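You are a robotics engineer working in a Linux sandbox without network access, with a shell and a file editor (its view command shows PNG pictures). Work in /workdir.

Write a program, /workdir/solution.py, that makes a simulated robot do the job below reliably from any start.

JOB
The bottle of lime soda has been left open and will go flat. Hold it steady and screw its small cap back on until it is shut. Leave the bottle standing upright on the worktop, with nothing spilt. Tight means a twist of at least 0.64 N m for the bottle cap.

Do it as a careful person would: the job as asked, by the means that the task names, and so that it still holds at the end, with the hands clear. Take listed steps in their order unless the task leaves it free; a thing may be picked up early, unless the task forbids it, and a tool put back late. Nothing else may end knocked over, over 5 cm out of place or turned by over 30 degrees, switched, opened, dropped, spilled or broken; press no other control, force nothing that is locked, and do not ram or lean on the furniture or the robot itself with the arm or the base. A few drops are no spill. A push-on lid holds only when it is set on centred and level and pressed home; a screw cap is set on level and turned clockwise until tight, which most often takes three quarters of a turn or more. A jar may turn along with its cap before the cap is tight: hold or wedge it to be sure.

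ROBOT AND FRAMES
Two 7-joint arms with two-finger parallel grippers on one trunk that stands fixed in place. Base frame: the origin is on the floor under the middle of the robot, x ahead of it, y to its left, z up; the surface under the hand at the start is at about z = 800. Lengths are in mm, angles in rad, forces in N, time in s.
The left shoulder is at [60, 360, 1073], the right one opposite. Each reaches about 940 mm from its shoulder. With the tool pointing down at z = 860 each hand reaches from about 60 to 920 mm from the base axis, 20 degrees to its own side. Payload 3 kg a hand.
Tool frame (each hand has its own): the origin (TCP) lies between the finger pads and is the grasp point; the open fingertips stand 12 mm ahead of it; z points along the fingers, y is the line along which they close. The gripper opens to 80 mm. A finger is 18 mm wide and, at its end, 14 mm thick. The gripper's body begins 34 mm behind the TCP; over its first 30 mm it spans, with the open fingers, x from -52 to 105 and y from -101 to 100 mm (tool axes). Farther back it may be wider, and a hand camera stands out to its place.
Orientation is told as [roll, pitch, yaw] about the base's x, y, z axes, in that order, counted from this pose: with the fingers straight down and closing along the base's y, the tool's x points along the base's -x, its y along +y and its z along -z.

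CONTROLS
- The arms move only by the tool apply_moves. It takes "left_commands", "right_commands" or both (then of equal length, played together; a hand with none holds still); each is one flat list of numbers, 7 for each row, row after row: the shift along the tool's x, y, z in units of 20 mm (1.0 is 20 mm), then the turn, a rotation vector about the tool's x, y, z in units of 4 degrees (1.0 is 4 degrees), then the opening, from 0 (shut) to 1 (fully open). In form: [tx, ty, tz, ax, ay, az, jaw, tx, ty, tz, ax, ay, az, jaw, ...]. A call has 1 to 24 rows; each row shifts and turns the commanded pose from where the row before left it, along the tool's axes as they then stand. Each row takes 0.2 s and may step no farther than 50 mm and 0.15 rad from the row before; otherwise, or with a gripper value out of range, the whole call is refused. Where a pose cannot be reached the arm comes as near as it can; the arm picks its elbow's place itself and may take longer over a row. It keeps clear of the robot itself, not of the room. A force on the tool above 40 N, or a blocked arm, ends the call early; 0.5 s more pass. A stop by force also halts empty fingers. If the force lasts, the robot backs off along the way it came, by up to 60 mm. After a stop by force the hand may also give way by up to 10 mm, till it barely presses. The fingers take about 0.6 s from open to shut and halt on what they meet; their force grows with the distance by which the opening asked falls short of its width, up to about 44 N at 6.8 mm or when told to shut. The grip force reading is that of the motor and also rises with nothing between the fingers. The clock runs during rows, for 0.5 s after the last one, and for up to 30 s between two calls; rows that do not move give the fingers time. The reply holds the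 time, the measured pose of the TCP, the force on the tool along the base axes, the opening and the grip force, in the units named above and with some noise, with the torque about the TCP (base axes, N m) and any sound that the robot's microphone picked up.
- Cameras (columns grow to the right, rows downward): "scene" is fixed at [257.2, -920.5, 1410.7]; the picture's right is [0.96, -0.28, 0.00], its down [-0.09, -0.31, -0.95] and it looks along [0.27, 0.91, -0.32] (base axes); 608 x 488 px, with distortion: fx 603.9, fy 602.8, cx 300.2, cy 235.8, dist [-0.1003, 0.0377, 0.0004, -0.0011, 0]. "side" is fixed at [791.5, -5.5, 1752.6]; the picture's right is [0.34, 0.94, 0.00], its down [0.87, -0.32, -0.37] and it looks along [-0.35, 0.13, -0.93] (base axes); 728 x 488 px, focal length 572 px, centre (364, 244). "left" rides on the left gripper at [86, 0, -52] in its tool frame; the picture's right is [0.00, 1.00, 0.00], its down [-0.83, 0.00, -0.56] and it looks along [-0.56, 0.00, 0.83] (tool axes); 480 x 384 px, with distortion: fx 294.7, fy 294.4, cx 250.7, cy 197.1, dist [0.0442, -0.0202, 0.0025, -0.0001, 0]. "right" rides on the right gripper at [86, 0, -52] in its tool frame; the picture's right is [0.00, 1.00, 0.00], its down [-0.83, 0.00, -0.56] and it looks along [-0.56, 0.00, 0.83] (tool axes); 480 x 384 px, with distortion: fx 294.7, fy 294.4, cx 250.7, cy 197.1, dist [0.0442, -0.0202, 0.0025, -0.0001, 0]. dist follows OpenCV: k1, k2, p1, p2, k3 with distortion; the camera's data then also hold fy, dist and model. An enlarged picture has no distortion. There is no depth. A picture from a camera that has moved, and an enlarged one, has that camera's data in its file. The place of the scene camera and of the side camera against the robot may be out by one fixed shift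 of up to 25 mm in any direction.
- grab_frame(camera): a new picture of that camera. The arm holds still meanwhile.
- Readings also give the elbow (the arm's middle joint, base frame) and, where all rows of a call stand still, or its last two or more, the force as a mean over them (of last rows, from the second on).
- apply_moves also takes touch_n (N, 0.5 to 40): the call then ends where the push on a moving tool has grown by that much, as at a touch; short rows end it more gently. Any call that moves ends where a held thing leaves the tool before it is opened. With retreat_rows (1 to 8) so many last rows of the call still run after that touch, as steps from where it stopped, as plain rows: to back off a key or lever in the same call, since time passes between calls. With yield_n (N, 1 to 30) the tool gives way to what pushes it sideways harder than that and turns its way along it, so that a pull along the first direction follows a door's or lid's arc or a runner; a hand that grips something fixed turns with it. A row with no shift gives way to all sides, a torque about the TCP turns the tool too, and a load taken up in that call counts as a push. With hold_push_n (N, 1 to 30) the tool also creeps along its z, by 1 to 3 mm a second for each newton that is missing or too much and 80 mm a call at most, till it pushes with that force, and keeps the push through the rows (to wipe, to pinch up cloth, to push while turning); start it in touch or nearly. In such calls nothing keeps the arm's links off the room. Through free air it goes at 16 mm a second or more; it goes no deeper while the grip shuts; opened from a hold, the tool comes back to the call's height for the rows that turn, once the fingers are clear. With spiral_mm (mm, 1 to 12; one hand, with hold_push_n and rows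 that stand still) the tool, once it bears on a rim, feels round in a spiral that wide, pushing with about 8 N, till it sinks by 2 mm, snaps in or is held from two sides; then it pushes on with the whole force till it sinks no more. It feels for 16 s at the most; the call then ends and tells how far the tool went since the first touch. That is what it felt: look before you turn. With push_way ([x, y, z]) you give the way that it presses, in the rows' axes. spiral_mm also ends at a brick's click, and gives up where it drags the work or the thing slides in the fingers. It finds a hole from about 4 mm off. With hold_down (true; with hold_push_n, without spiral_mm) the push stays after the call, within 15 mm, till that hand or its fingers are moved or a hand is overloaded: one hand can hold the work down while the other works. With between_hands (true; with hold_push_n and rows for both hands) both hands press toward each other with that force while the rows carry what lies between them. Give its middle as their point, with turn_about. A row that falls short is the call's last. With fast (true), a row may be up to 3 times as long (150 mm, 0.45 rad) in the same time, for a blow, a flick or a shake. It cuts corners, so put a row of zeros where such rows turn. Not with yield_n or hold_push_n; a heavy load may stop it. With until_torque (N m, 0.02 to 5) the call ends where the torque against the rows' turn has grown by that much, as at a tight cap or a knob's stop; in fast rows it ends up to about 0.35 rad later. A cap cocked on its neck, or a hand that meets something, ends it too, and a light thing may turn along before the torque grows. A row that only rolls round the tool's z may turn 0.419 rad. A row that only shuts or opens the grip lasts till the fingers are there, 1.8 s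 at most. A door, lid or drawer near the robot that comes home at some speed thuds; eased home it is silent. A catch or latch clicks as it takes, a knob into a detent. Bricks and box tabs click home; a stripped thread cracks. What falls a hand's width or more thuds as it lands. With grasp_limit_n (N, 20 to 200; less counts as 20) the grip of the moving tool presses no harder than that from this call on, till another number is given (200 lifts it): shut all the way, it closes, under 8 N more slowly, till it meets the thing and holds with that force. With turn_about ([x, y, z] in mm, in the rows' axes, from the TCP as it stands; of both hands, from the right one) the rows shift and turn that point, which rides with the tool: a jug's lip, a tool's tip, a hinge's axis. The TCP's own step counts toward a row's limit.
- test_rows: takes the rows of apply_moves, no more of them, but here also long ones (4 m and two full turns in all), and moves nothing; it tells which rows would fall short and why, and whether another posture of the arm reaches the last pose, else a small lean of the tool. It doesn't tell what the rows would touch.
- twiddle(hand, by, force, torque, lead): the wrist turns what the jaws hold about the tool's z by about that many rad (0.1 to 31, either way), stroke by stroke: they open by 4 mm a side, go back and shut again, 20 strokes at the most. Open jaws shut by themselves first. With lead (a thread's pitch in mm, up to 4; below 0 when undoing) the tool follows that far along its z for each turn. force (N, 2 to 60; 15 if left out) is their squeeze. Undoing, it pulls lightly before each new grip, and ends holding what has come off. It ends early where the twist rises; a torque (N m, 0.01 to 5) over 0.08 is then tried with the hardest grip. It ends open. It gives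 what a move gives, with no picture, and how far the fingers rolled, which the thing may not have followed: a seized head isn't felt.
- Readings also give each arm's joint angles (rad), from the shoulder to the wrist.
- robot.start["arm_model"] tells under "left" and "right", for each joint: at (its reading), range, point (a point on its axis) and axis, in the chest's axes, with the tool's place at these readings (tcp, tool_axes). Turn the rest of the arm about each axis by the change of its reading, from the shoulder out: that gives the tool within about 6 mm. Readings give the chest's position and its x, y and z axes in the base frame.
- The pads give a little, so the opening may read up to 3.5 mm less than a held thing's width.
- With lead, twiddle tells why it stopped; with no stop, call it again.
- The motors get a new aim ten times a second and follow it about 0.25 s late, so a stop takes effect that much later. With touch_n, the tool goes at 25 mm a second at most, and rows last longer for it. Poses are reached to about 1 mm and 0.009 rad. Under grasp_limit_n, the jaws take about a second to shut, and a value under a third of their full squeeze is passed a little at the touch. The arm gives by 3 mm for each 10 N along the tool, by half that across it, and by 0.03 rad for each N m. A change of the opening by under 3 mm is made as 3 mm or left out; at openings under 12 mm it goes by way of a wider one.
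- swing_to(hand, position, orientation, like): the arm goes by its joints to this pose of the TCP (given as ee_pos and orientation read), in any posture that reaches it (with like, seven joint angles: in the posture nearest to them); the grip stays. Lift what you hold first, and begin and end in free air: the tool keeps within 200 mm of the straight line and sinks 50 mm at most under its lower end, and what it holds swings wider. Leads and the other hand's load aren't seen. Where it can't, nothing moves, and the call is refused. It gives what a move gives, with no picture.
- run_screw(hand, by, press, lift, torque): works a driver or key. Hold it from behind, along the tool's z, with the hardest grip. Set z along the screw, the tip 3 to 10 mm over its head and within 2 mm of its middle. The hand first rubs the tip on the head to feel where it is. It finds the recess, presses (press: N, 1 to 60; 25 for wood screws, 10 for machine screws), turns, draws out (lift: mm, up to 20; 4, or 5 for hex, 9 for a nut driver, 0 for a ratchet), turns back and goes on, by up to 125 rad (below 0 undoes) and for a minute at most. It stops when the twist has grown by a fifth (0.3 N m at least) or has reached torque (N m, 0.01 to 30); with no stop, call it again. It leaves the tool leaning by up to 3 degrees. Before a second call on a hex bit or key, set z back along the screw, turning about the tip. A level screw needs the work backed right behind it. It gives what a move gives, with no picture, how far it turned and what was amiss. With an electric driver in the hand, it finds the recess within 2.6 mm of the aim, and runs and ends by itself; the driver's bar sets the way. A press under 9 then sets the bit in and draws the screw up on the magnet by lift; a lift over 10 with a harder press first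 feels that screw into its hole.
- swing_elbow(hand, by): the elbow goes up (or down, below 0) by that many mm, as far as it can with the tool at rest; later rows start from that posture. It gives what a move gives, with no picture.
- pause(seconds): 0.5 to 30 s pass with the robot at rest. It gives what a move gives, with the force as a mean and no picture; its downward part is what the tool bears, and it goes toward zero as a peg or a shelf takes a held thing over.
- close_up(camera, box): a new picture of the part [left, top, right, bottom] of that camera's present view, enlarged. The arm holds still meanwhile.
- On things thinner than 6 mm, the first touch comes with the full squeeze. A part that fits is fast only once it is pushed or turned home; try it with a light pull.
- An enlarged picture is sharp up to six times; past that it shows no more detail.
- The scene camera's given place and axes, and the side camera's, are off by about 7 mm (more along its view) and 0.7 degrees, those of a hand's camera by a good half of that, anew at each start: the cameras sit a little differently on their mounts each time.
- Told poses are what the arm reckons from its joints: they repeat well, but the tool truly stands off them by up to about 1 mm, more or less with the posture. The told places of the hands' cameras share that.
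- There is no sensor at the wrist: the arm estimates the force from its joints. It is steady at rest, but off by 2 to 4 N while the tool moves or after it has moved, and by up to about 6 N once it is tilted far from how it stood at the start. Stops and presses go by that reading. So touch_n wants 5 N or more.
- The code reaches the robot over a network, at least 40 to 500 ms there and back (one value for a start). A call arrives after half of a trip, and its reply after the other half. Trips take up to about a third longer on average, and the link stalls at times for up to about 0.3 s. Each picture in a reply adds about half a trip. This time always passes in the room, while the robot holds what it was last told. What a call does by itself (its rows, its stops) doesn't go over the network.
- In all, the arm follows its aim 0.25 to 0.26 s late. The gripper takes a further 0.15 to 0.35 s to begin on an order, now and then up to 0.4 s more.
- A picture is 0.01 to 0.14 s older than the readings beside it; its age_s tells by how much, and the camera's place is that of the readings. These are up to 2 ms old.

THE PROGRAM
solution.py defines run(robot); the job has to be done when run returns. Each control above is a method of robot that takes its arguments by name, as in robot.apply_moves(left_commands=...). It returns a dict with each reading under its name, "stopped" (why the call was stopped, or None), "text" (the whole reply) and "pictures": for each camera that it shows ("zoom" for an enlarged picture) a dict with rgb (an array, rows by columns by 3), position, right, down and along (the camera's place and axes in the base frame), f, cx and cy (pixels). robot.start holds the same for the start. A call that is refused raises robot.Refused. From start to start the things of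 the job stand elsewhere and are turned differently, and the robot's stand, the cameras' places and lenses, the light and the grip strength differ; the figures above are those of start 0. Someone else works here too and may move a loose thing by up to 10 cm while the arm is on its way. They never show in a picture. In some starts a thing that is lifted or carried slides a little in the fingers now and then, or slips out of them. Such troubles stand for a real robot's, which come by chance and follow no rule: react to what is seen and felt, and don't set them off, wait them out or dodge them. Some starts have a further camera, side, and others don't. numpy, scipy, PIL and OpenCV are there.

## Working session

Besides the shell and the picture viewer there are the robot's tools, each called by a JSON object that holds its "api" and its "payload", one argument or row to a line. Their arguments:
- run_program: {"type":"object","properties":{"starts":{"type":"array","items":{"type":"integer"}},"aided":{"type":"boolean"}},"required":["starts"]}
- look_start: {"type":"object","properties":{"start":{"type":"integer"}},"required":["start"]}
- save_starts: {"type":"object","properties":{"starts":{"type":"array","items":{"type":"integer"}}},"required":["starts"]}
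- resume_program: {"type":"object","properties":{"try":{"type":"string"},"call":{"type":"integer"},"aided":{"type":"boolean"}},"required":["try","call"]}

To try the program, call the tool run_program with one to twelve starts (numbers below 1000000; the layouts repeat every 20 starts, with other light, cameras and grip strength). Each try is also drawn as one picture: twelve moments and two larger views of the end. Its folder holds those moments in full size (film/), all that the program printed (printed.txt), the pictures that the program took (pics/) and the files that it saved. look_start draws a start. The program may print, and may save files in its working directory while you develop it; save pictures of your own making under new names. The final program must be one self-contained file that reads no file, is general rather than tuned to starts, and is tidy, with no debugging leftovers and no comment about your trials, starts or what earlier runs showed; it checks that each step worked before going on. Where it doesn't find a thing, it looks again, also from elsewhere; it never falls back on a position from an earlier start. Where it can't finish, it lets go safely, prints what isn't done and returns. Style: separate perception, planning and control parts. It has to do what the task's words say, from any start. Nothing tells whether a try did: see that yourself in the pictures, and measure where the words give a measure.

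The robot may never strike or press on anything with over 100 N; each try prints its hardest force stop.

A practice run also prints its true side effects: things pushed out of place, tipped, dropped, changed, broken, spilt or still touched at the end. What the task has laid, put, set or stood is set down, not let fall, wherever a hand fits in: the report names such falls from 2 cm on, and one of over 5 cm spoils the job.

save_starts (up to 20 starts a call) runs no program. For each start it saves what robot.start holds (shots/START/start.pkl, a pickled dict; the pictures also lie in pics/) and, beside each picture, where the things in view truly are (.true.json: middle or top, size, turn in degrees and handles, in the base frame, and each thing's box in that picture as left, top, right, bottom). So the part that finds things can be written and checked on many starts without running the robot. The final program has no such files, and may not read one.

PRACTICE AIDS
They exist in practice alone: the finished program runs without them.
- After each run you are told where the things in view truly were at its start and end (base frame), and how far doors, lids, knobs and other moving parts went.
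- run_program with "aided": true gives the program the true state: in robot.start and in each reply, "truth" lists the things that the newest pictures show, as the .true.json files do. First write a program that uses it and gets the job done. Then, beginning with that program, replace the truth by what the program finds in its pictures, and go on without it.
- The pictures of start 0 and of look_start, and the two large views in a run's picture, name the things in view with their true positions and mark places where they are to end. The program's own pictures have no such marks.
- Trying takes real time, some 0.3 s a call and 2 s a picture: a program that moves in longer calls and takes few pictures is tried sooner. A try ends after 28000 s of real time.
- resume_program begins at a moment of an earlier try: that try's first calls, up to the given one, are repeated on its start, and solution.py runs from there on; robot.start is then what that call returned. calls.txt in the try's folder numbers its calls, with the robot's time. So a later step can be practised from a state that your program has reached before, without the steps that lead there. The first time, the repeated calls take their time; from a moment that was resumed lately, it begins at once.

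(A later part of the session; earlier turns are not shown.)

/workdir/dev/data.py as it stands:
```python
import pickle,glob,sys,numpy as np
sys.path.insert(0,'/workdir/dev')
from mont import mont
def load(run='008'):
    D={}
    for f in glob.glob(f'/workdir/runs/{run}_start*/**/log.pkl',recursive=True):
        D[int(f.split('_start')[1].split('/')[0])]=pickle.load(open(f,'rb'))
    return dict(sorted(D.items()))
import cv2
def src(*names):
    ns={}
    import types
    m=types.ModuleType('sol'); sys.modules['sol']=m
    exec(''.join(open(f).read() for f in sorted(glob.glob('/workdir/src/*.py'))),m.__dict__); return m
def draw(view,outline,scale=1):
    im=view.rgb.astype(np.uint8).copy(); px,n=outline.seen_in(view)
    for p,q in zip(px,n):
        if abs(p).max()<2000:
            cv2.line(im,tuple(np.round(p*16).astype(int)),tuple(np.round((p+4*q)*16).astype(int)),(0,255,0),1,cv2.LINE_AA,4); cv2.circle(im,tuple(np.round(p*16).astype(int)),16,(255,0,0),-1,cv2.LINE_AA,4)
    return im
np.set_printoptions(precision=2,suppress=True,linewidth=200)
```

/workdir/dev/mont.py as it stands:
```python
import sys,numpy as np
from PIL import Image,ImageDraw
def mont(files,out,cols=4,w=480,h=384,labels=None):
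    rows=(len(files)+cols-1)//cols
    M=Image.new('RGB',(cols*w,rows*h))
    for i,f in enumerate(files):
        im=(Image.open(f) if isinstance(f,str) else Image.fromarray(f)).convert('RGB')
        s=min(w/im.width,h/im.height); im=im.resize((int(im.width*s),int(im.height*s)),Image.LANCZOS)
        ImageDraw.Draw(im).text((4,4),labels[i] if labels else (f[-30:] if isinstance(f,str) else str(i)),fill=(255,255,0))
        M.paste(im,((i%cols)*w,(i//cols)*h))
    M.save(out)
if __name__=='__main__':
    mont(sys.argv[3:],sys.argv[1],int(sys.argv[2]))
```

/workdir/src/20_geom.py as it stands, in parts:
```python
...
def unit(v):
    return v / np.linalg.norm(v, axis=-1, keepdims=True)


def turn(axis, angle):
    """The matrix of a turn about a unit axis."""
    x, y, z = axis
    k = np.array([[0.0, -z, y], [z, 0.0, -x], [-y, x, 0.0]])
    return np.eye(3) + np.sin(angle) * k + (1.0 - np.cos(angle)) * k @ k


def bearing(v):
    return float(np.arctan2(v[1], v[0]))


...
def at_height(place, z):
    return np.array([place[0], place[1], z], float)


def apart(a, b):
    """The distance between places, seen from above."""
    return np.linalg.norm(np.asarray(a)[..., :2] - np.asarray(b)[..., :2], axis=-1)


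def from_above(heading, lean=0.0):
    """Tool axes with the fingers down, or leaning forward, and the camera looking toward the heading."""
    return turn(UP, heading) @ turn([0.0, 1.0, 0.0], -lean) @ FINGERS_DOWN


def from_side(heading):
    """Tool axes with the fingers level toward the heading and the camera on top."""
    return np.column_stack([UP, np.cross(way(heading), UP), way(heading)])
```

```bash
cd /workdir && cat dev/ba.py dev/e7.py dev/t4.py dev/t5.py; python3 - <<'E'
import pickle
s=pickle.load(open('shots/0/start.pkl','rb'))
print(s.keys()); 
import pprint; pprint.pprint(s['arm_model'],width=200,compact=True)
print(s['text'][:1500])
E
cat shots/0/pics/*right*.true.json | head -80; nproc
```

```text
from data import *
from scipy.spatial.transform import Rotation as Rot
from scipy.optimize import least_squares
from scipy.sparse import lil_matrix
S=src(); D=load(); O=S.Outline
names='xf yi yo zt zr yr y0 sl  crb crt ch  ro ri rt rb'.split()
P0=np.array([9,48.5,53.3,11,-4.5,46.8,55.5,0.85, 15.4,15.2,15.6, 15.5,13.5,1000,996.5]); PS=np.array([1,1,1,1,1,1,1,.2, .5,.5,.5, .5,.5,2,2])
def finger(P,s):
    xf,yi,yo,zt,zr,yr,y0,sl=P[:8]; L=S.line_edge
    return O.join(L([xf,s*yi,zr+2],[xf,s*yi,zt-1.5],[0,s,0],14),L([xf,s*yo,zr+2],[xf,s*yo,zt-3],[0,-s,0],10),L([xf,s*(yi+1),zt],[xf,s*(yo-1.8),zt],[0,0,-1],6),
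      L([xf-2,s*yr,zr],[-xf+3,s*yr,zr],[0,s,0],12),L([xf,s*(y0+1.5*sl),zr-1.5],[xf,s*(y0+7*sl),zr-7],[0,-s,0],8))
def cap(P,eye):
    rb,rt,h=P[8:11]; a=S.bearing(eye); half=np.arccos(rb/np.hypot(*eye[:2]))
    return O.join(S.arc_edge(rb,0,a+np.linspace(-1,1,24)*(half-.15),(-1,.5)),S.arc_edge(rt,h,a+np.pi+np.linspace(-1,1,28)*(np.pi-half-.1),(-1,-.5)),S.flank_edges(rb,3,13,eye,6))
def ring(P,eye):
    ro,ri,zt,zb=P[11:15]; a=S.bearing(eye); half=np.arccos(ro/np.hypot(*eye[:2]))
    return O.join(S.arc_edge(ro,zb,a+np.linspace(-1,1,24)*(half-.1),(-1,.5)),S.arc_edge(ro,zt,a+np.pi+np.linspace(-1,1,28)*(np.pi-half-.1),(-1,-.5)),S.arc_edge(ri,zt,a+np.linspace(-1,1,20)*1.3,(1,0)))
shots=[];cams={}
for s,d in D.items():
    T=d['log'][-1]['truth']
    for e in d['log']:
        if e['tag'] not in('finger','cap','ring'): continue
        v=S.View(e['pic']); p,R=e['pose']
        if e['tag']=='finger':
            sg=np.sign(((v.on_level((240,192),p[2])-p)@R)[1]); f=lambda P,eye,o,p=p,R=R,sg=sg:finger(P,sg).placed(p+o,R)
        elif e['tag']=='cap':
            c=np.r_[T['bottle cap']['centre'][:2],800]; f=lambda P,eye,o,c=c:cap(P,eye-c).placed(c+o)
        else:
            c=np.r_[T['bottle of lime soda']['centre'][:2],0]; f=lambda P,eye,o,c=c:ring(P,eye-c).placed(c+o)
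        shots.append(dict(s=s,tag=e['tag'],v=v,f=f,cam=cams.setdefault((s,e['hand']),len(cams)),pos=v.position.copy(),ax=v.axes.copy(),o=np.zeros(3)))
def mark(sh,P,first):
    v=sh['v']; v.position=sh['pos'];v.axes=sh['ax']
    fit=S.fit_outline([v],lambda o,v:sh['f'](P,v.position,o),sh['o'],[4,4,4],7 if first else 1); sh['o']=fit.values
    ol=sh['f'](P,v.position,fit.values); px,n=ol.seen_in(v); off,sl=S.nearest_edges(v,ol.channel,px,n,5 if first else 2.5)
    sh.update(edge=px+off[:,None]*n,n=n,w=np.clip(sl/20,0,1)*(sl>5),fit=fit,ol=ol)
nP=len(P0); nc=len(cams); ns=len(shots); x=np.r_[P0,np.zeros(6*nc+3*ns)]
def res(x,det=False):
    P=x[:nP];C=x[nP:nP+6*nc].reshape(-1,6);K=x[nP+6*nc:].reshape(-1,3);r=[]
    for sh,k in zip(shots,K):
        c=C[sh['cam']]; v=sh['v']; v.position=sh['pos']+c[:3]@sh['ax']; v.axes=Rot.from_rotvec(c[3:]/100).as_matrix()@sh['ax']
        m=((v.project(sh['f'](P,sh['pos'],k).points)-sh['edge'])*sh['n']).sum(1); r.append(sh['w']*np.arctan(m)*1.0)
    if det: return r
    return np.concatenate(r+[(P-P0)/PS/2,(C/[2.3,2.3,2.3,.45,.45,.45]).ravel(),(K/np.array([[.05 if sh['tag']=='finger' else .5] for sh in shots])).ravel()])
for it in range(3):
    for sh in shots: mark(sh,x[:nP],it==0)
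    N=len(res(x)); sp=lil_matrix((N,len(x)),dtype=int); i=0
    for j,sh in enumerate(shots):
        n=len(sh['w']); sp[i:i+n,:nP]=1; sp[i:i+n,nP+6*sh['cam']:nP+6*sh['cam']+6]=1; sp[i:i+n,nP+6*nc+3*j:nP+6*nc+3*j+3]=1; i+=n
    for j in range(len(x)): sp[i+j,j]=1
    from scipy.optimize._numdiff import approx_derivative
    for k in range(12):
        if it==0 and k==0:
            for j,sh in enumerate(shots): x[nP+6*nc+3*j:nP+6*nc+3*j+3]=sh['o']
        J=approx_derivative(res,x,sparsity=sp,method='2-point').toarray(); r=res(x); dx=np.linalg.solve(J.T@J+1e-6*np.eye(len(x)),-J.T@r); t=1
        while (res(x+t*dx)**2).sum()>(r**2).sum() and t>.01: t/=2
        x=x+t*dx
    print(dict(zip(names,x[:nP].round(2).tolist()))); print('sd',np.sqrt(np.diag(np.linalg.inv(J.T@J)))[:nP])
    for t in('finger','cap','ring'): print(t,np.sqrt(np.mean(np.concatenate([r for r,sh in zip(res(x,1),shots) if sh['tag']==t])**2)),np.round([sh['fit'].support for sh in shots if sh['tag']==t],2))
C=x[nP:nP+6*nc].reshape(-1,6);print(C.mean(0),C.std(0)); print(x[nP+6*nc:].reshape(-1,3)[[sh['tag']!='finger' for sh in shots]].std(0))
ims=[]
for t in('finger','cap','ring'):
    for sh in sorted([sh for sh in shots if sh['tag']==t],key=lambda sh:sh['fit'].support)[:3]:
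        sh['v'].position=sh['pos'];sh['v'].axes=sh['ax'];ims.append(draw(sh['v'],sh['ol']))
mont(ims,'dev/v.png',3,400,320)
def run(robot):
    import warnings; warnings.simplefilter('ignore')
    g=Rig(robot); LOG=[]; known=dict(g.truth())
    def shot(h,tag,box=None):
        r=g.call('grab_frame',False,camera=h) if box is None else g.call('close_up',False,camera=h,box=[float(v) for v in box])
        known.update(g.truth())
        pic=r['pictures'][h if box is None else 'zoom']
        LOG.append(dict(hand=h,tag=tag,pic=pic,pose=g.pose(h),width=g.st[h+'_grip_width'],truth=dict(known))); return pic
    def zoom(h,tag,P,half):
        p0,Ra=g.pose(h); c=dict(robot.start['pictures'][h]); ps,Rs=S[h]; M=Ra@Rs.T
        c.update(position=p0+M@(c['position']-ps),right=M@c['right'],down=M@c['down'],along=M@c['along'])
        u=proj(c,P); hh=max(32,half*c['f']/((P-c['position'])@c['along']))
        u=np.clip(u,[hh*1.25,hh],[480-hh*1.25,384-hh])
        return shot(h,tag,[u[0]-hh*1.25,u[1]-hh,u[0]+hh*1.25,u[1]+hh])
    S={h:g.pose(h) for h in('left','right')}
    for h in('left','right'):
        for s in(-1,1):
            p,R=g.pose(h); zoom(h,'finger',p+R@[9,s*50,-2],19)
    for h,s in(('left',1),('right',-1)):
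        g.move(h,[560,230*s,1230],down(0),show=False)
    for h in('left','right'):
        shot(h,'survey')
        for bx in([0,50,260,258],[220,50,480,258],[0,176,260,384],[220,176,480,384]): shot(h,'tile',bx)
    b=np.array(known['bottle of lime soda']['centre']); print(known.keys())
    h='left' if b[1]>0 else 'right'; sh=np.array([60,360 if h=='left' else -360]); d=b[:2]-sh; a=np.arctan2(d[1],d[0]); D=np.linalg.norm(d)
    back=max(0,D-760)
    for dz,bk in((1120,back+40),(1060,back)):
        g.move(h,np.r_[b[:2]-d/D*bk,dz],down(a),show=False); zoom(h,'ring',np.r_[b[:2],998],28)
    g.move(h,np.r_[b[:2]-d/D*bk,1230],down(a),show=False); g.move(h,[500,sh[1],1230],down(0),show=False)
    if 'bottle cap' in known:
        c=np.array(known['bottle cap']['centre'])
        if np.linalg.norm(c[:2]-b[:2])>150:
            g.move('right',np.r_[c[:2],1100],down(0),show=False)
            for z in(930,850):
                g.move('right',np.r_[c[:2],z],down(0),show=False); zoom('right','cap',np.array(known['bottle cap']['centre']),28)
    for h in('left','right'): g.grip(h,0.0,n=1,show=False); print(h,g.st[h+'_gripper_force'],g.st[h+'_grip_width'])
    print({k:v['centre'] for k,v in known.items()})
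    pickle.dump(dict(start=robot.start,log=LOG),open('log.pkl','wb'))
from data import *
import json,time
S=src(); D=load()
def pose(d,h): return np.array(d[h+'_ee_pos']),S.Rotation.from_euler('xyz',d[h+'_orientation']).as_matrix()@S.FINGERS_DOWN
for i in range(20):
    d=pickle.load(open(f'shots/{i}/start.pkl','rb')); T={}
    for f in glob.glob(f'shots/{i}/pics/*.true.json'):
        for t in json.load(open(f))['things']: T[t['name']]=np.array(t['centre'])
    o=f'{i:2d}'
    for h in S.HANDS:
        t0=time.time();fit=S.fit_camera_shift(d['pictures'][h],*pose(d,h)); v=S.View(d['pictures'][h],fit.values)
        b=S.spot_bottle(v); o+=f' | {fit.values.round(1)} {fit.support:.2f} '
        if b is not None:
            f=S.fit_upright(v,S.label_outline,b,3,15); o+=f'b{(b-T["bottle of lime soda"])[:2].round()} {(f.values-T["bottle of lime soda"]+[0,0,107]).round()} {f.support:.2f}'
        o+=' c'+str([c[:2].round().astype(int).tolist() for c in S.spot_caps(v)])
    print(o)
print(time.time()-t0)
ims=[]
for s,d in D.items():
    sights=[];b=np.r_[d['log'][-1]['truth']['bottle of lime soda']['centre'][:2],800]
    for h in S.HANDS:
        sh=S.fit_camera_shift(d['start']['pictures'][h],*pose(d['start'],h)).values
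        v=S.View(d['start']['pictures'][h],sh); sights.append((v,S.finger_mask(v,*pose(d['start'],h))))
        for e in d['log']:
            if e['tag']=='survey' and e['hand']==h: v=S.View(e['pic'],sh); sights.append((v,S.finger_mask(v,*e['pose'])))
    M=S.WorktopMap(sights,b); im=np.stack([(M._gap==0)*255,np.clip(M._room*3,0,200)+(M._room>0)*50,0*M._gap],-1).astype(np.uint8)
    for k,t in d['log'][-1]['truth'].items():
        if k in('glass mug','bottle of lime soda','coaster'): cv2.circle(im,tuple(((np.array(t['centre'][:2])-M.CORNER)/5)[::-1].astype(int).tolist()),int(min(t['size'][:2])/10),(80,80,255),1)
    ims.append(im)
mont(ims,'dev/v.png',4,420,270,[str(s) for s in D])
from data import *
import json,time
S=src(); D=load()
def pose(d,h): return np.array(d[h+'_ee_pos']),S.Rotation.from_euler('xyz',d[h+'_orientation']).as_matrix()@S.FINGERS_DOWN
ims=[]
for s,d in D.items():
    sights=[];b=np.r_[d['log'][-1]['truth']['bottle of lime soda']['centre'][:2],800]
    for h in S.HANDS:
        sh=S.fit_camera_shift(d['start']['pictures'][h],*pose(d['start'],h)).values
        pass
        for e in d['log']:
            if e['tag']=='tile' and e['hand']==h: v=S.View(e['pic'],sh); sights.append((v,S.finger_mask(v,*e['pose'])))
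    M=S.WorktopMap(sights,b); im=np.stack([(M._gap==0)*255,np.clip(M._room*3,0,200)+(M._room>0)*50,0*M._gap],-1).astype(np.uint8)
    for k,t in d['log'][-1]['truth'].items():
        if k in('glass mug','bottle of lime soda','coaster'): cv2.circle(im,tuple(((np.array(t['centre'][:2])-M.CORNER)/5)[::-1].astype(int).tolist()),int(min(t['size'][:2])/10),(80,80,255),1)
    ims.append(im)
mont(ims,'dev/v.png',4,420,270,[str(s) for s in D])
dict_keys(['stopped', 'text', 'time', 'left_ee_pos', 'left_orientation', 'left_contact_force', 'left_ft_torque', 'left_grip_width', 'left_gripper_force', 'left_joint angles', 'left_elbow', 'right_ee_pos', 'right_orientation', 'right_contact_force', 'right_ft_torque', 'right_grip_width', 'right_gripper_force', 'right_joint angles', 'right_elbow', 'chest position', 'chest axes', 'pictures', 'arm_model'])
{'left': {'at': [0.04782, -0.32568, 0.08971, 2.07345, 0.0288, 1.39277, 0.12758],
          'axis': [[0.0, 0.0, -1.0], [0.0478, 0.9989, 0.0], [0.3195, -0.0153, -0.9475], [0.1323, 0.9908, 0.0286], [-0.9762, 0.1252, 0.1773], [0.1273, 0.9919, 0.0004], [0.0002, -0.0004, 1.0]],
          'point': [[60.0, 360.0, 0.0], [60.0, 360.0, 0.0], [-41.0, 364.8, 299.4], [36.4, 353.7, 325.7], [425.5, 301.4, 338.8], [425.5, 301.4, 338.8], [512.7, 290.3, 231.7]],
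          'range': [[-2.86234, 2.86234], [-1.72788, 1.72788], [-2.86234, 2.86234], [0.10472, 3.03687], [-2.86234, 2.86234], [-0.57596, 3.12414], [-3.64774, 2.07694]],
          'slides': [False, False, False, False, False, False, False],
          'tcp': [512.7, 290.3, 131.7],
          'tool_axes': [[-1.0, 0.0, 0.0002], [0.0, 1.0, 0.0004], [-0.0002, 0.0004, -1.0]]},
 'right': {'at': [0.32498, -0.07749, 0.09111, 1.69053, 0.00716, 1.52838, 0.41591],
           'axis': [[0.0, 0.0, 1.0], [-0.3193, 0.9476, 0.0], [-0.0734, -0.0247, 0.997], [-0.4041, 0.9147, -0.0071], [0.914, 0.4034, -0.0425], [-0.4038, 0.9149, 0.0], [0.0, 0.0, -1.0]],
           'point': [[60.0, -360.0, 0.0], [60.0, -360.0, 0.0], [36.8, -367.8, 315.1], [112.0, -334.5, 321.4], [466.0, -177.7, 387.5], [466.0, -177.7, 387.5], [546.5, -142.1, 280.5]],
           'range': [[-2.86234, 2.86234], [-1.72788, 1.72788], [-2.86234, 2.86234], [0.10472, 3.03687], [-2.86234, 2.86234], [-0.57596, 3.12414], [-3.64774, 2.07694]],
           'slides': [False, False, False, False, False, False, False],
           'tcp': [546.5, -142.1, 180.5],
           'tool_axes': [[-1.0, 0.0002, 0.0], [0.0002, 1.0, 0.0], [0.0, 0.0, -1.0]]}}
time: 0.0
left_ee_pos: [512.7, 290.3, 1204.7]
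left_orientation: [0.0, 0.0, 0.0]
left_contact_force: [0.0, 0.0, 0.0]
left_ft_torque: [0.0, 0.0, 0.0]
left_grip_width: 79.9
left_gripper_force: 0.0
left_joint angles: [0.047, -0.326, 0.089, 2.073, 0.028, 1.393, 0.127]
left_elbow: [36.1, 354.0, 1399.0]
right_ee_pos: [546.4, -142.1, 1253.5]
right_orientation: [0.0, 0.0, 0.0]
right_contact_force: [0.0, 0.0, 0.0]
right_ft_torque: [0.0, 0.0, 0.0]
right_grip_width: 79.9
right_gripper_force: 0.0
right_joint angles: [0.325, -0.077, 0.091, 1.691, 0.007, 1.529, 0.415]
right_elbow: [111.9, -335.1, 1394.0]
chest position: [0.2, -0.2, 1072.9]
chest axes: [[1.0, 0.0, 0.0], [0.0, 1.0, 0.0], [0.0, 0.0, 1.0]]
{"time_s": 0.0, "things": [{"name": "bottle of lime soda", "centre": [578.0, 144.0, 907.0], "size": [64.0, 64.0, 214.0], "yaw": -95.0, "tilt": 0, "foot_top_z": [800.0, 1014.0], "box": [409, 64, 501, 140]}]}2
```

View /workdir/start0/pics/000_scene.png

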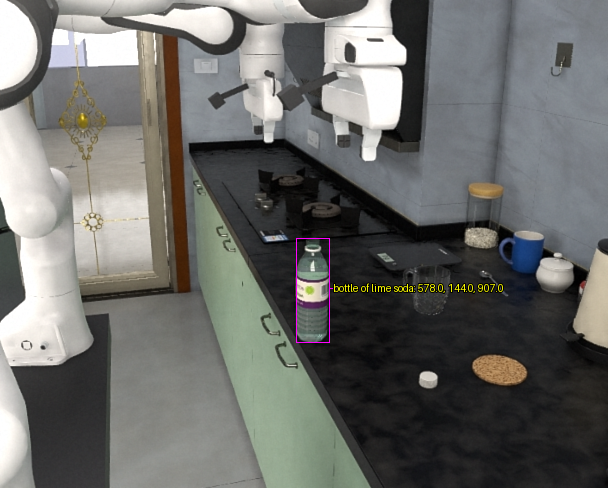

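```bash
cd /workdir && for d in runs/008_start*; do echo $d $(grep -E '^(left|right) ' $d/printed.txt | tr '\n' ' '); done; cat > dev/t6.py <<'E'
from data import *
S=src(); D=load()
d=D[0]
for e in d['log'][:12]:
    p=e['pic']; print(e['tag'],e['hand'],{k:(np.round(v,3).tolist() if k!='rgb' else v.shape) for k,v in p.items() if k not in('model',)})
P=[]
for i in range(20):
    s=pickle.load(open(f'shots/{i}/start.pkl','rb')); P.append(s['left_ee_pos']+s['right_ee_pos']+s['left_orientation']+s['right_orientation']+[s['left_grip_width'],s['right_grip_width']])
print(np.min(P,0),np.max(P,0))
E
python3 dev/t6.py; cat runs/003_start15/calls.txt | cut -c1-200 | tail -25; cat runs/003_start15/printed.txt | cut -c1-260 | tail -60
```

```text
runs/008_start0 left 34.4 0.0 right 33.4 0.0
runs/008_start13 left 36.4 0.0 right 39.0 0.0
runs/008_start14 left 25.3 0.0 right 38.8 0.0
runs/008_start16 left 38.7 0.0 right 38.4 0.0
runs/008_start17 left 37.1 0.0 right 36.3 0.0
runs/008_start18 left 33.9 0.0 right 33.6 0.0
runs/008_start2 left 35.8 0.0 right 35.5 0.0
runs/008_start4 left 36.2 0.0 right 35.8 0.0
runs/008_start6 left 41.4 0.0 right 41.6 0.0
runs/008_start8 left 34.7 0.0 right 35.6 0.0
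finger left {'position': [427.2, 289.4, 1256.6], 'right': [-0.0, 1.0, 0.001], 'down': [0.827, -0.0, 0.562], 'along': [0.562, 0.001, -0.827], 'f': 863.3, 'cx': 718.1, 'cy': -152.8, 'age_s': 0.116, 'rgb': (384, 480, 3)}
finger left {'position': [427.3, 289.4, 1256.6], 'right': [-0.0, 1.0, 0.001], 'down': [0.827, -0.0, 0.562], 'along': [0.562, 0.001, -0.827], 'f': 864.9, 'cx': -181.1, 'cy': -154.3, 'age_s': 0.121, 'rgb': (384, 480, 3)}
finger right {'position': [460.0, -141.9, 1304.1], 'right': [-0.0, 1.0, 0.001], 'down': [0.827, -0.0, 0.562], 'along': [0.562, 0.001, -0.827], 'f': 859.0, 'cx': 714.5, 'cy': -150.2, 'age_s': 0.106, 'rgb': (384, 480, 3)}
finger right {'position': [460.0, -141.9, 1304.1], 'right': [-0.0, 1.0, 0.001], 'down': [0.827, -0.0, 0.562], 'along': [0.562, 0.001, -0.827], 'f': 859.5, 'cx': -177.0, 'cy': -151.0, 'age_s': 0.112, 'rgb': (384, 480, 3)}
survey left {'position': [474.4, 228.9, 1281.2], 'right': [-0.0, 1.0, 0.001], 'down': [0.827, -0.0, 0.562], 'along': [0.562, 0.001, -0.827], 'f': 294.7, 'cx': 250.7, 'cy': 197.1, 'fy': 294.4, 'dist': [0.044, -0.02, 0.002, -0.0, 0.0], 'age_s': 0.137, 'rgb': (384, 480, 3)}
tile left {'position': [474.4, 228.9, 1281.2], 'right': [-0.0, 1.0, 0.001], 'down': [0.827, -0.0, 0.562], 'along': [0.562, 0.001, -0.827], 'f': 546.4, 'cx': 454.5, 'cy': 271.3, 'age_s': 0.123, 'rgb': (384, 480, 3)}
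tile left {'position': [474.4, 229.1, 1281.1], 'right': [-0.001, 1.0, 0.001], 'down': [0.827, -0.0, 0.562], 'along': [0.562, 0.002, -0.827], 'f': 546.4, 'cx': 59.6, 'cy': 271.3, 'age_s': 0.129, 'rgb': (384, 480, 3)}
tile left {'position': [474.4, 229.1, 1281.2], 'right': [-0.001, 1.0, 0.001], 'down': [0.827, -0.0, 0.562], 'along': [0.562, 0.002, -0.827], 'f': 552.6, 'cx': 459.6, 'cy': 39.6, 'age_s': 0.111, 'rgb': (384, 480, 3)}
tile left {'position': [474.4, 229.1, 1281.2], 'right': [-0.001, 1.0, 0.001], 'down': [0.827, -0.0, 0.562], 'along': [0.562, 0.002, -0.827], 'f': 552.7, 'cx': 57.6, 'cy': 39.6, 'age_s': 0.113, 'rgb': (384, 480, 3)}
survey right {'position': [473.9, -230.0, 1280.4], 'right': [-0.001, 1.0, 0.001], 'down': [0.827, 0.0, 0.563], 'along': [0.563, 0.001, -0.827], 'f': 294.7, 'cx': 250.7, 'cy': 197.1, 'fy': 294.4, 'dist': [0.044, -0.02, 0.002, -0.0, 0.0], 'age_s': 0.111, 'rgb': (384, 480, 3)}
tile right {'position': [473.9, -230.0, 1280.4], 'right': [-0.001, 1.0, 0.001], 'down': [0.827, 0.0, 0.563], 'along': [0.563, 0.001, -0.827], 'f': 546.4, 'cx': 454.5, 'cy': 271.3, 'age_s': 0.106, 'rgb': (384, 480, 3)}
tile right {'position': [473.9, -230.0, 1280.4], 'right': [-0.001, 1.0, 0.001], 'down': [0.827, 0.0, 0.563], 'along': [0.563, 0.001, -0.827], 'f': 546.4, 'cx': 59.6, 'cy': 271.3, 'age_s': 0.135, 'rgb': (384, 480, 3)}
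[ 332.9   44.1 1148.9  462.8 -404.8 1152.3   -0.    -0.    -0.    -0.     0.    -0.    79.9   79.9] [ 637.4  395.7 1252.3  643.4  -28.2 1253.5    0.     0.     0.     0.     0.     0.    80.2   80.2]
14 21.8 s apply_moves
15 23.8 s apply_moves
16 25.8 s apply_moves
17 27.6 s apply_moves
18 28.4 s apply_moves
19 29.4 s pause
20 31.6 s apply_moves
21 32.7 s pause
22 32.8 s grab_frame
23 32.9 s close_up
24 34.6 s apply_moves
25 34.6 s grab_frame
26 37.9 s apply_moves
27 38.0 s grab_frame
28 39.9 s apply_moves
29 40.0 s grab_frame
30 41.5 s apply_moves
31 41.6 s grab_frame
32 43.0 s apply_moves
33 43.1 s grab_frame
34 44.5 s apply_moves
35 44.6 s grab_frame
36 104.2 s twiddle
37 104.3 s grab_frame
38 104.5 s close_up
pause {'seconds': 0.5} t 29.4 STOP None pics []
    left [547.5, 113.1, 889.3] [0.883, 1.571, -3.133] F [1.6, -2.8, 1.5] T [0.13, 0.34, 0.05] w 59.1 20.6 q7 -0.759
    right [550.2, 109.6, 1032.1] [-0.005, 0.0, -0.005] F [-0.4, -0.7, -0.1] T [0.11, -0.05, 0.21] w 29.9 61.8 q7 0.838
apply_moves {'touch_n': 6} t 31.6 STOP stopped in row 8 (right hand): the force on the tool changed by as much as was asked; the commanded pose now lies on the row's line, as far along as the tool got pics []
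    right [550.4, 109.6, 1021.5] [-0.003, -0.002, -0.005] F [0.9, -0.6, 1.1] T [0.2, 0.05, 0.18] w 29.9 62.1 q7 0.838
pause {'seconds': 0.5} t 32.7 STOP None pics []
    left [547.3, 112.7, 889.3] [0.016, 1.571, 2.283] F [1.3, -3.4, 1.7] T [0.15, 0.28, 0.1] w 59.1 20.3 q7 -0.761
    right [550.4, 109.7, 1021.5] [-0.003, -0.002, -0.005] F [0.9, -0.7, 0.8] T [0.18, 0.03, 0.18] w 29.9 62.2 q7 0.838
      truth [('bottle of lime soda', [550.0, 110.0, 907.0], -172.0, 0, [800.0, 1014.0]), ('bottle cap', [550.0, 110.0, 1015.0], -1.0, 0, [1007.0, 1023.0])]
close_up {'camera': 'right', 'box': [170, 220, 330, 380]} t None STOP None pics ['zoom']
    TEXT ['2.45 times; it has an f, cx and cy of its own']
apply_moves {'hold_push_n': 5} t 34.6 STOP None pics []
    right [550.6, 109.8, 1021.4] [-0.003, -0.002, -0.005] F [0.2, -1.5, 4.7] T [0.15, 0.07, 0.18] w 29.9 62.1 q7 0.838
      truth [('bottle of lime soda', [550.0, 110.0, 907.0], -172.0, 0, [800.0, 1014.0]), ('bottle cap', [550.0, 110.0, 1015.0], -1.0, 0, [1007.0, 1023.0])]
apply_moves {'hold_push_n': 5} t 37.9 STOP None pics []
    right [548.3, 111.0, 1020.9] [0.005, 0.005, 1.377] F [-2.3, 3.2, 3.9] T [0.02, 0.23, -0.68] w 29.9 61.7 q7 -0.483
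      truth [('bottle of lime soda', [547.0, 114.0, 907.0], -145.0, 0, [800.0, 1015.0]), ('bottle cap', [548.0, 114.0, 1015.0], 30.0, 0, [1007.0, 1023.0])]
apply_moves {'hold_push_n': 5, 'until_torque': 0.5} t 39.9 STOP None pics []
    right [547.8, 112.0, 1020.8] [0.005, 0.009, 0.843] F [-5.0, 1.1, 6.3] T [0.28, 0.18, 0.2] w 29.9 61.9 q7 0.024
      truth [('bottle of lime soda', [547.0, 114.0, 907.0], -146.0, 1, [800.0, 1015.0]), ('bottle cap', [548.0, 114.0, 1015.0], 0.0, 0, [1007.0, 1023.0])]
apply_moves {'hold_push_n': 5, 'until_torque': 0.5} t 41.5 STOP None pics []
    right [548.0, 112.5, 1020.7] [0.003, 0.009, 0.281] F [-5.8, 3.5, 5.1] T [0.06, 0.07, 0.1] w 29.9 61.8 q7 0.562
      truth [('bottle of lime soda', [547.0, 114.0, 907.0], -146.0, 1, [800.0, 1015.0]), ('bottle cap', [548.0, 114.0, 1015.0], -32.0, 1, [1007.0, 1023.0])]
apply_moves {'hold_push_n': 5, 'until_torque': 0.5} t 43.0 STOP None pics []
    right [547.8, 112.0, 1020.5] [0.002, 0.01, -0.278] F [-4.9, 5.3, 2.6] T [0.25, -0.02, 0.06] w 29.9 61.9 q7 1.094
      truth [('bottle of lime soda', [547.0, 113.0, 907.0], -146.0, 1, [800.0, 1015.0]), ('bottle cap', [548.0, 112.0, 1015.0], -65.0, 1, [1006.0, 1023.0])]
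apply_moves {'hold_push_n': 5, 'until_torque': 0.5} t 44.5 STOP None pics []
    right [547.8, 112.3, 1019.9] [0.0, 0.009, -0.831] F [-4.6, 6.1, 3.1] T [0.17, 0.15, 0.21] w 29.9 61.8 q7 1.627
      truth [('bottle of lime soda', [547.0, 113.0, 907.0], -146.0, 1, [800.0, 1015.0]), ('bottle cap', [548.0, 112.0, 1014.0], -97.0, 1, [1006.0, 1023.0])]
twiddle {'hand': 'right', 'by': 12, 'force': 30, 'torque': 0.8, 'lead': 3} t 104.2 STOP the twist at the wrist rose to the torque asked for pics []
    left [547.0, 113.0, 889.8] [-1.956, 1.564, 0.311] F [0.9, -1.5, 4.0] T [0.11, 0.02, 0.1] w 63.5 27.9 q7 -0.761
    right [546.9, 113.8, 1015.2] [-0.003, 0.003, 0.258] F [-0.1, 0.5, 0.9] T [-0.18, 0.0, 0.14] w 46.9 0.0 q7 0.585
    TEXT ['fingers rolled: 8.744', 'strokes: 6', 'stopped: the twist at the wrist rose to the torque asked for']
dict_keys(['stopped', 'text', 'time', 'left_ee_pos', 'left_orientation', 'left_contact_force', 'left_mean force', 'left_ft_torque', 'left_grip_width', 'left_gripper_force', 'left_joint angles', 'left_elbow', 'right_ee_pos', 'right_orientation', 'right_contact_
      truth [('bottle of lime soda', [545.0, 115.0, 907.0], -146.0, 0, [800.0, 1014.0]), ('bottle cap', [546.0, 115.0, 1010.0], 123.0, 0, [1002.0, 1018.0])]
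close_up {'camera': 'right', 'box': [170, 220, 330, 380]} t None STOP None pics ['zoom']
    TEXT ['2.45 times; it has an f, cx and cy of its own']
```

```bash
cd /workdir && cat > src/50_plan.py <<'E'
# ------------------------------------------------------------------ planning

TRAVEL_HEIGHT = WORKTOP + 420.0     # for the TCP; clear of all that stands on the worktop
THING_HEIGHT = 100.0                # taken for every thing on the map
HOLD_HEIGHT, CARRY_HEIGHT = 92.0, 138.0     # where the bottle is gripped: below the turning hand, or above things
BOTTLE_AHEAD = 3.0                  # of the TCP, so that the bottle clears the palm
SIDE_STANDOFF = 160.0               # where the approach to the bottle begins
CAP_BELOW = 14.4                    # the held cap's open edge, from the TCP
NECK_HOVER = BOTTLE_HEIGHT + 50.0
SIDE_POSTURE = np.array([-0.66, 0.77, 0.91, 2.33, 2.43, 0.99, -0.27])
TOP_POSTURE = np.array([0.3, 0.4, 0.0, 1.5, 0.0, 1.25, 0.0])
HAND_BALLS = np.array([[0, y, -67, 33] for y in (-70, -35, 0, 35, 70)]
                      + [[0, s * y, z, 14] for s in (-1, 1) for y, z in ((47, 0), (54, -22))]
                      + [[0, 0, -120, 46], [0, 0, -190, 56], [86, 0, -52, 26], [48, 0, -75, 22]], float)


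class ArmModel:
    """An arm's joints as the robot tells them: where they put the tool, and which posture reaches a pose."""

    def __init__(self, start, name):
        model = start["arm_model"][name]
        chest, frame = np.array(start["chest position"]), np.array(start["chest axes"])
        self.rest = np.array(model["at"])
        self.low, self.high = np.array(model["range"]).T
        self.low[3] = 0.7           # a straighter elbow gains no reach and controls badly
        self.points = np.array(model["point"]) @ frame + chest
        self.directions = unit(np.array(model["axis"]) @ frame)
        self.tcp = np.array(model["tcp"]) @ frame + chest
        self.axes = Rotation.from_matrix((np.array(model["tool_axes"]) @ frame).T).as_matrix()
        self.shoulder = self.points[0]
        self.side = np.sign(self.shoulder[1])
        self.roll_sense = np.sign(self.directions[6] @ self.axes[:, 2])

    def forward(self, joints):
        """The TCP, the tool's axes, and a point on and the direction of each joint's axis."""
        rotation, shift, points, directions = np.eye(3), np.zeros(3), [], []
        for point, direction, angle in zip(self.points, self.directions, joints - self.rest):
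            points.append(rotation @ point + shift)
            directions.append(rotation @ direction)
            rotation = rotation @ turn(direction, angle)
            shift = points[-1] - rotation @ point
        return rotation @ self.tcp + shift, rotation @ self.axes, np.array(points), np.array(directions)

    def solve(self, place, axes, joints):
        """A posture near the given one that reaches the pose, or None."""
        for _ in range(40):
            tcp, now, points, directions = self.forward(joints)
            miss = np.concatenate([(place - tcp) / 300.0, Rotation.from_matrix(axes @ now.T).as_rotvec()])
            if np.linalg.norm(miss) < 2e-3:
                return joints
            jacobian = np.vstack([np.cross(directions, tcp - points).T / 300.0, directions.T])
            step = jacobian.T @ np.linalg.solve(jacobian @ jacobian.T + 1e-3 * np.eye(6), miss)
            joints = np.clip(joints + step * min(1.0, 0.5 / np.abs(step).max()), self.low + 0.08, self.high - 0.08)
        return None

    def follow(self, poses, kind):
        """The postures along poses, the first of the same kind as the given posture; None if one is out of reach."""
        swing = bearing(poses[0][0] - self.shoulder) - bearing(self.forward(kind)[0] - self.shoulder)
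        postures = [kind + np.eye(7)[0] * swing * self.directions[0][2]]
        for place, axes in poses:
            postures.append(self.solve(place, axes, postures[-1]))
            if postures[-1] is None:
                return None
        return postures[1:]

    def strain(self, joints):
        """A cost that grows as joints come near their limits."""
        return 60.0 * np.exp(-np.minimum(joints - self.low, self.high - joints) / 0.2).sum()

    def balls(self, joints):
        """Rows of centre and radius of balls that cover the hand, the wrist and the forearm."""
        tcp, axes, points, _ = self.forward(joints)
        forearm = np.column_stack([np.linspace(points[3], points[4], 5), [75, 62, 62, 68, 72]])
        return np.concatenate([hand_balls(tcp, axes), forearm])

    def roll_room(self, joints):
        """How far the wrist can still roll backward and forward about the tool's z."""
        room = (joints[6] - self.low[6], self.high[6] - joints[6])
        return room if self.roll_sense > 0 else room[::-1]


@dataclass
class Scene:
    """The bottle's foot, the middle of the cap's open edge (None once it is on the neck), and the map."""
    bottle: np.ndarray
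    cap: np.ndarray
    ground: WorktopMap


@dataclass
class Grasp:
    """The tool's heading and lean, the postures at the grasp and high over its approach, and its cost."""
    heading: float
    lean: float
    joints: np.ndarray
    entry: np.ndarray
    cost: float


def hand_balls(tcp, axes):
    return np.column_stack([HAND_BALLS[:, :3] @ axes.T + tcp, HAND_BALLS[:, 3]])


def bottle_balls(foot):
    return np.array([[*(foot + z * UP), r] for z, r in ((30, 35), (60, 35), (90, 35), (120, 35), (150, 35), (195, 24))])


def clearance(balls, others):
    between = np.linalg.norm(balls[:, None, :3] - others[None, :, :3], axis=-1)
    return np.min(between - balls[:, None, 3] - others[None, :, 3])


def crowding(balls, ground):
    """A cost for how far the balls reach into the space of the things on the map."""
    above = np.maximum(balls[:, 2] - WORKTOP - THING_HEIGHT, 0.0)
    radius = np.sqrt(np.maximum(balls[:, 3] ** 2 - above ** 2, 0.0))
    return 4.0 * np.max(np.maximum(radius + 30.0 - ground.gap(balls), 0.0) * (radius > 0))


def cheapest(options):
    return min((option for option in options if option is not None), key=lambda option: option.cost, default=None)


def side_pose(bottle, height, heading, back=0.0):
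    return bottle + height * UP - (back + BOTTLE_AHEAD) * way(heading), from_side(heading)


def top_pose(cap, heading, lean, back=0.0):
    axes = from_above(heading, lean)
    return cap + (CAP_BELOW + 6.0 * np.sin(lean)) * UP - back * axes[:, 2], axes


def raised(pose):
    return at_height(pose[0], TRAVEL_HEIGHT), pose[1]


def plan_side_grasps(arm, bottle, height, ground):
    """The ways to grip the bottle from the side at that height, the cheapest first."""
    grasps = []
    for slant in np.radians(np.arange(-20.0, 61.0, 10.0)):
        heading = bearing(bottle - arm.shoulder) - arm.side * slant
        poses = [side_pose(bottle, height, heading, back) for back in (0.0, SIDE_STANDOFF / 2, SIDE_STANDOFF)]
        postures = arm.follow(poses + [raised(poses[-1])], SIDE_POSTURE)
        if postures is not None:
            balls = np.concatenate([arm.balls(joints) for joints in postures[:-1]])
            if np.min(balls[:, 2] - balls[:, 3]) > WORKTOP + 20.0:
                cost = max(map(arm.strain, postures)) + crowding(balls, ground) + 20.0 * abs(slant - 0.3)
                grasps.append(Grasp(heading, 0.0, postures[0], postures[-1], cost))
    return sorted(grasps, key=lambda grasp: grasp.cost)


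def plan_top_grasp(arm, cap, lean, obstacles, ground):
    """The cheapest way to grip the cap with that lean and clear of the obstacles' balls, or None."""
    grasps = []
    for slant in np.radians(np.arange(-90.0, 91.0, 15.0) if lean == 0 else np.arange(-30.0, 31.0, 15.0)):
        heading = bearing(cap - arm.shoulder) + slant
        poses = [top_pose(cap, heading, lean, back) for back in (0.0, 60.0, 120.0, 190.0, 250.0)]
        balls = np.concatenate([hand_balls(*pose) for pose in poses])
        room = clearance(balls, obstacles)
        if room > 15.0:
            cost = 2.0 * max(50.0 - room, 0.0) + 0.5 * crowding(balls, ground) + 10.0 * abs(slant)
            grasps.append((cost, heading, poses))
    for cost, heading, poses in sorted(grasps, key=lambda grasp: grasp[0])[:3]:
        postures = arm.follow(poses, TOP_POSTURE)
        if postures is not None and clearance(arm.balls(postures[0]), obstacles) > 15.0:
            return Grasp(heading, lean, postures[0], postures[-1], cost + arm.strain(postures[-1]) / 2)
    return None


@dataclass
class Capping:
    """How one hand holds the bottle and the other picks up the cap (None if that is on the neck)."""
    hold: Grasp
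    pick: Grasp
    cost: float


def plan_capping(holder, turner, bottle, scene):
    """How to cap the bottle if it stood at that place, or None."""
    over = turner.follow([(bottle + NECK_HOVER * UP, from_above(bearing(bottle - turner.shoulder)))], TOP_POSTURE)
    if over is None:
        return None
    plans = []
    for hold in plan_side_grasps(holder, bottle, HOLD_HEIGHT, scene.ground)[:4]:
        balls, cost = holder.balls(hold.joints), hold.cost + turner.strain(over[0])
        if scene.cap is None:
            return Capping(hold, None, cost)
        pick = plan_top_grasp(turner, scene.cap, 0.0, np.concatenate([balls, bottle_balls(bottle)]), scene.ground)
        if pick is not None:
            plans.append(Capping(hold, pick, cost + pick.cost))
    return cheapest(plans)


@dataclass
class Carry:
    """Which arm carries the bottle, how it grips it, and the places and headings that it goes through."""
    arm: ArmModel
    grasp: Grasp
    stations: list
    cost: float


def bottle_route(start, end, scene):
    """The middle place of the best way for the bottle, straight or with one bend, and that way's cost."""
    offsets = np.arange(-160.0, 161.0, 20.0)
    bends = (start + end) / 2 + np.stack(np.meshgrid(offsets, offsets, [0.0]), axis=-1).reshape(-1, 3)
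    ways = np.concatenate([np.linspace(start, bends, 12), np.linspace(bends, end, 12)])
    room = scene.ground.room(ways)
    if scene.cap is not None:
        room = np.minimum(room, apart(ways, scene.cap) - CAP_RADIUS)
    wanted = np.minimum(BOTTLE_RADIUS + 30.0, room[0] + 0.3 * apart(ways, start))
    costs = 0.3 * (apart(start, bends) + apart(bends, end)) + 8.0 * np.max(np.maximum(wanted - room, 0.0), axis=0)
    costs += 0.02 * apart(bends, (start + end) / 2)
    return bends[np.argmin(costs)], costs.min()


def plan_carry(arm, grasps, end, scene):
    """How an arm that has these ways to grip the bottle brings it to the end place, or None."""
    arrivals = plan_side_grasps(arm, end, CARRY_HEIGHT, scene.ground) if grasps else []
    if not arrivals:
        return None
    grasp, arrival = grasps[0], arrivals[0]
    bend, cost = bottle_route(scene.bottle, end, scene)
    stations = [(bend, (grasp.heading + arrival.heading) / 2), (end, arrival.heading)]
    postures = arm.follow([side_pose(place, CARRY_HEIGHT, heading) for place, heading in stations], grasp.joints)
    if postures is None:
        return None
    cost += grasp.cost + 0.5 * arrival.cost + crowding(arm.balls(postures[0]), scene.ground)
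    return Carry(arm, grasp, stations, cost)


def plan_new_place(holder, turner, scene):
    """The carry to the place where the bottle is best capped, at the cost of both; None if there is no such place."""
    places = np.stack(np.meshgrid(np.arange(450.0, 900.0, 20.0), np.arange(-400.0, 401.0, 20.0), [WORKTOP]), axis=-1)
    places = places.reshape(-1, 3)
    rough = (0.3 * apart(places, scene.bottle) + 3.0 * np.maximum(BOTTLE_RADIUS + 50.0 - scene.ground.room(places), 0)
             + 2.0 * np.maximum(apart(places, turner.shoulder) - 700.0, 0.0)
             + 1.0 * np.maximum(apart(places, holder.shoulder) - 760.0, 0.0))
    if scene.cap is not None:
        rough += 2.0 * np.maximum(150.0 - holder.side * (places[:, 1] - scene.cap[1]), 0.0)
    rough[scene.ground.room(places) < BOTTLE_RADIUS + 18.0] = np.inf
    grasps = {arm: plan_side_grasps(arm, scene.bottle, CARRY_HEIGHT, scene.ground) for arm in (holder, turner)}
    carries = []
    for attempt in range(12):
        if len(carries) >= 4 or not np.isfinite(rough.min()):
            break
        place = places[np.argmin(rough)]
        rough[apart(places, place) < 45.0] = np.inf
        capping = plan_capping(holder, turner, place, scene)
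        carry = capping and cheapest(plan_carry(arm, grasps[arm], place, scene) for arm in grasps)
        if carry:
            carry.cost += capping.cost
            carries.append(carry)
    return cheapest(carries)
E
cat > dev/t7.py <<'E'
from data import *
import json,time
S=src(); D=load()
def pose(d,h): return np.array(d[h+'_ee_pos']),S.Rotation.from_euler('xyz',d[h+'_orientation']).as_matrix()@S.FINGERS_DOWN
class Fake:
    def __init__(s,cap): s.c=cap; s.th=[(cap+[150,0,0],50),(cap+[136,296,0],45),(cap+[413,-12,0],90),(cap+[277,-337,0],120),(cap+[200,600,0],110)]
    def gap(s,p): return np.maximum(np.min([S.apart(p,c)-r for c,r in s.th],0),0)
    def room(s,p): return np.maximum(np.minimum(s.gap(p),np.asarray(p)[...,0]-(s.c[0]-200)),0)
for i in range(20):
    d=pickle.load(open(f'shots/{i}/start.pkl','rb')); T={}
    for f in glob.glob(f'shots/{i}/pics/*.true.json'):
        for t in json.load(open(f))['things']: T[t['name']]=np.array(t['centre'])
    L,R=S.ArmModel(d,'left'),S.ArmModel(d,'right'); cap=S.at_height(T['bottle cap'],800); b=S.at_height(T['bottle of lime soda'],800)
    sc=S.Scene(b,cap,Fake(cap)); t0=time.time()
    c=S.plan_capping(L,R,b,sc); t1=time.time(); k=S.plan_new_place(L,R,sc); t2=time.time()
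    print(i,b[:2],cap[:2],f'{t1-t0:.1f} {t2-t1:.1f}s')
    if c: 
        P=L.forward(c.hold.joints)[2]
        print('    cap',round(c.cost),'hold',round(np.degrees(c.hold.heading)),round(c.hold.cost),c.hold.joints,'elbow',P[3].round(),'wrist',P[4].round(),'pick',round(np.degrees(c.pick.heading)),round(c.pick.cost))
    if k: print('    carry',round(k.cost),k.arm.side,round(np.degrees(k.grasp.heading)),round(k.grasp.cost),[(p[:2].round().tolist(),round(np.degrees(h))) for p,h in k.stations],k.grasp.joints)
E
python3 dev/t7.py
```

```text
Traceback (most recent call last):
  File "/workdir/dev/t7.py", line 13, in <module>
    L,R=S.ArmModel(d,'left'),S.ArmModel(d,'right'); cap=S.at_height(T['bottle cap'],800); b=S.at_height(T['bottle of lime soda'],800)
                                                                    ~^^^^^^^^^^^^^^
KeyError: 'bottle cap'
```

```bash
cd /workdir && python3 - <<'E'
import json,glob
for i in range(20):
    T={}
    for f in glob.glob(f'shots/{i}/pics/*.true.json'):
        for t in json.load(open(f))['things']: T[t['name']]=t['centre']
    print(i,{k[:10]:v[:2] for k,v in T.items()})
E
```

```text
0 {'bottle of ': [578.0, 144.0]}
1 {'bottle of ': [695.0, 121.0], 'bottle cap': [680.0, -80.0]}
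2 {'bottle of ': [670.0, 70.0], 'bottle cap': [680.0, -130.0], 'glass mug': [816.0, 166.0], 'kitchen sc': [844.0, 385.0]}
3 {'bottle of ': [611.0, -67.0]}
4 {'bottle of ': [628.0, 44.0]}
5 {'bottle of ': [582.0, 60.0]}
6 {'bottle of ': [917.0, 135.0]}
7 {'bottle of ': [639.0, 160.0], 'bottle cap': [730.0, -130.0]}
8 {'bottle of ': [601.0, 177.0], 'bottle cap': [730.0, -80.0]}
9 {'bottle of ': [577.0, 159.0], 'bottle cap': [730.0, -80.0]}
10 {'bottle of ': [642.0, 165.0]}
11 {'bottle of ': [655.0, 157.0], 'bottle cap': [730.0, -80.0]}
12 {'bottle of ': [761.0, 122.0]}
13 {'bottle of ': [722.0, 54.0], 'glass mug': [866.0, 166.0], 'bottle cap': [730.0, -130.0]}
14 {'bottle of ': [658.0, 300.0], 'bottle cap': [730.0, -30.0]}
15 {'bottle of ': [550.0, 110.0], 'bottle cap': [680.0, -80.0], 'coaster': [830.0, -80.0]}
16 {'bottle of ': [795.0, 25.0], 'bottle cap': [680.0, -80.0], 'glass mug': [816.0, 216.0]}
17 {'bottle of ': [752.0, -170.0], 'bottle cap': [730.0, -80.0]}
18 {'bottle of ': [773.0, -219.0]}
19 {'bottle of ': [596.0, 120.0], 'glass mug': [866.0, 266.0]}
```

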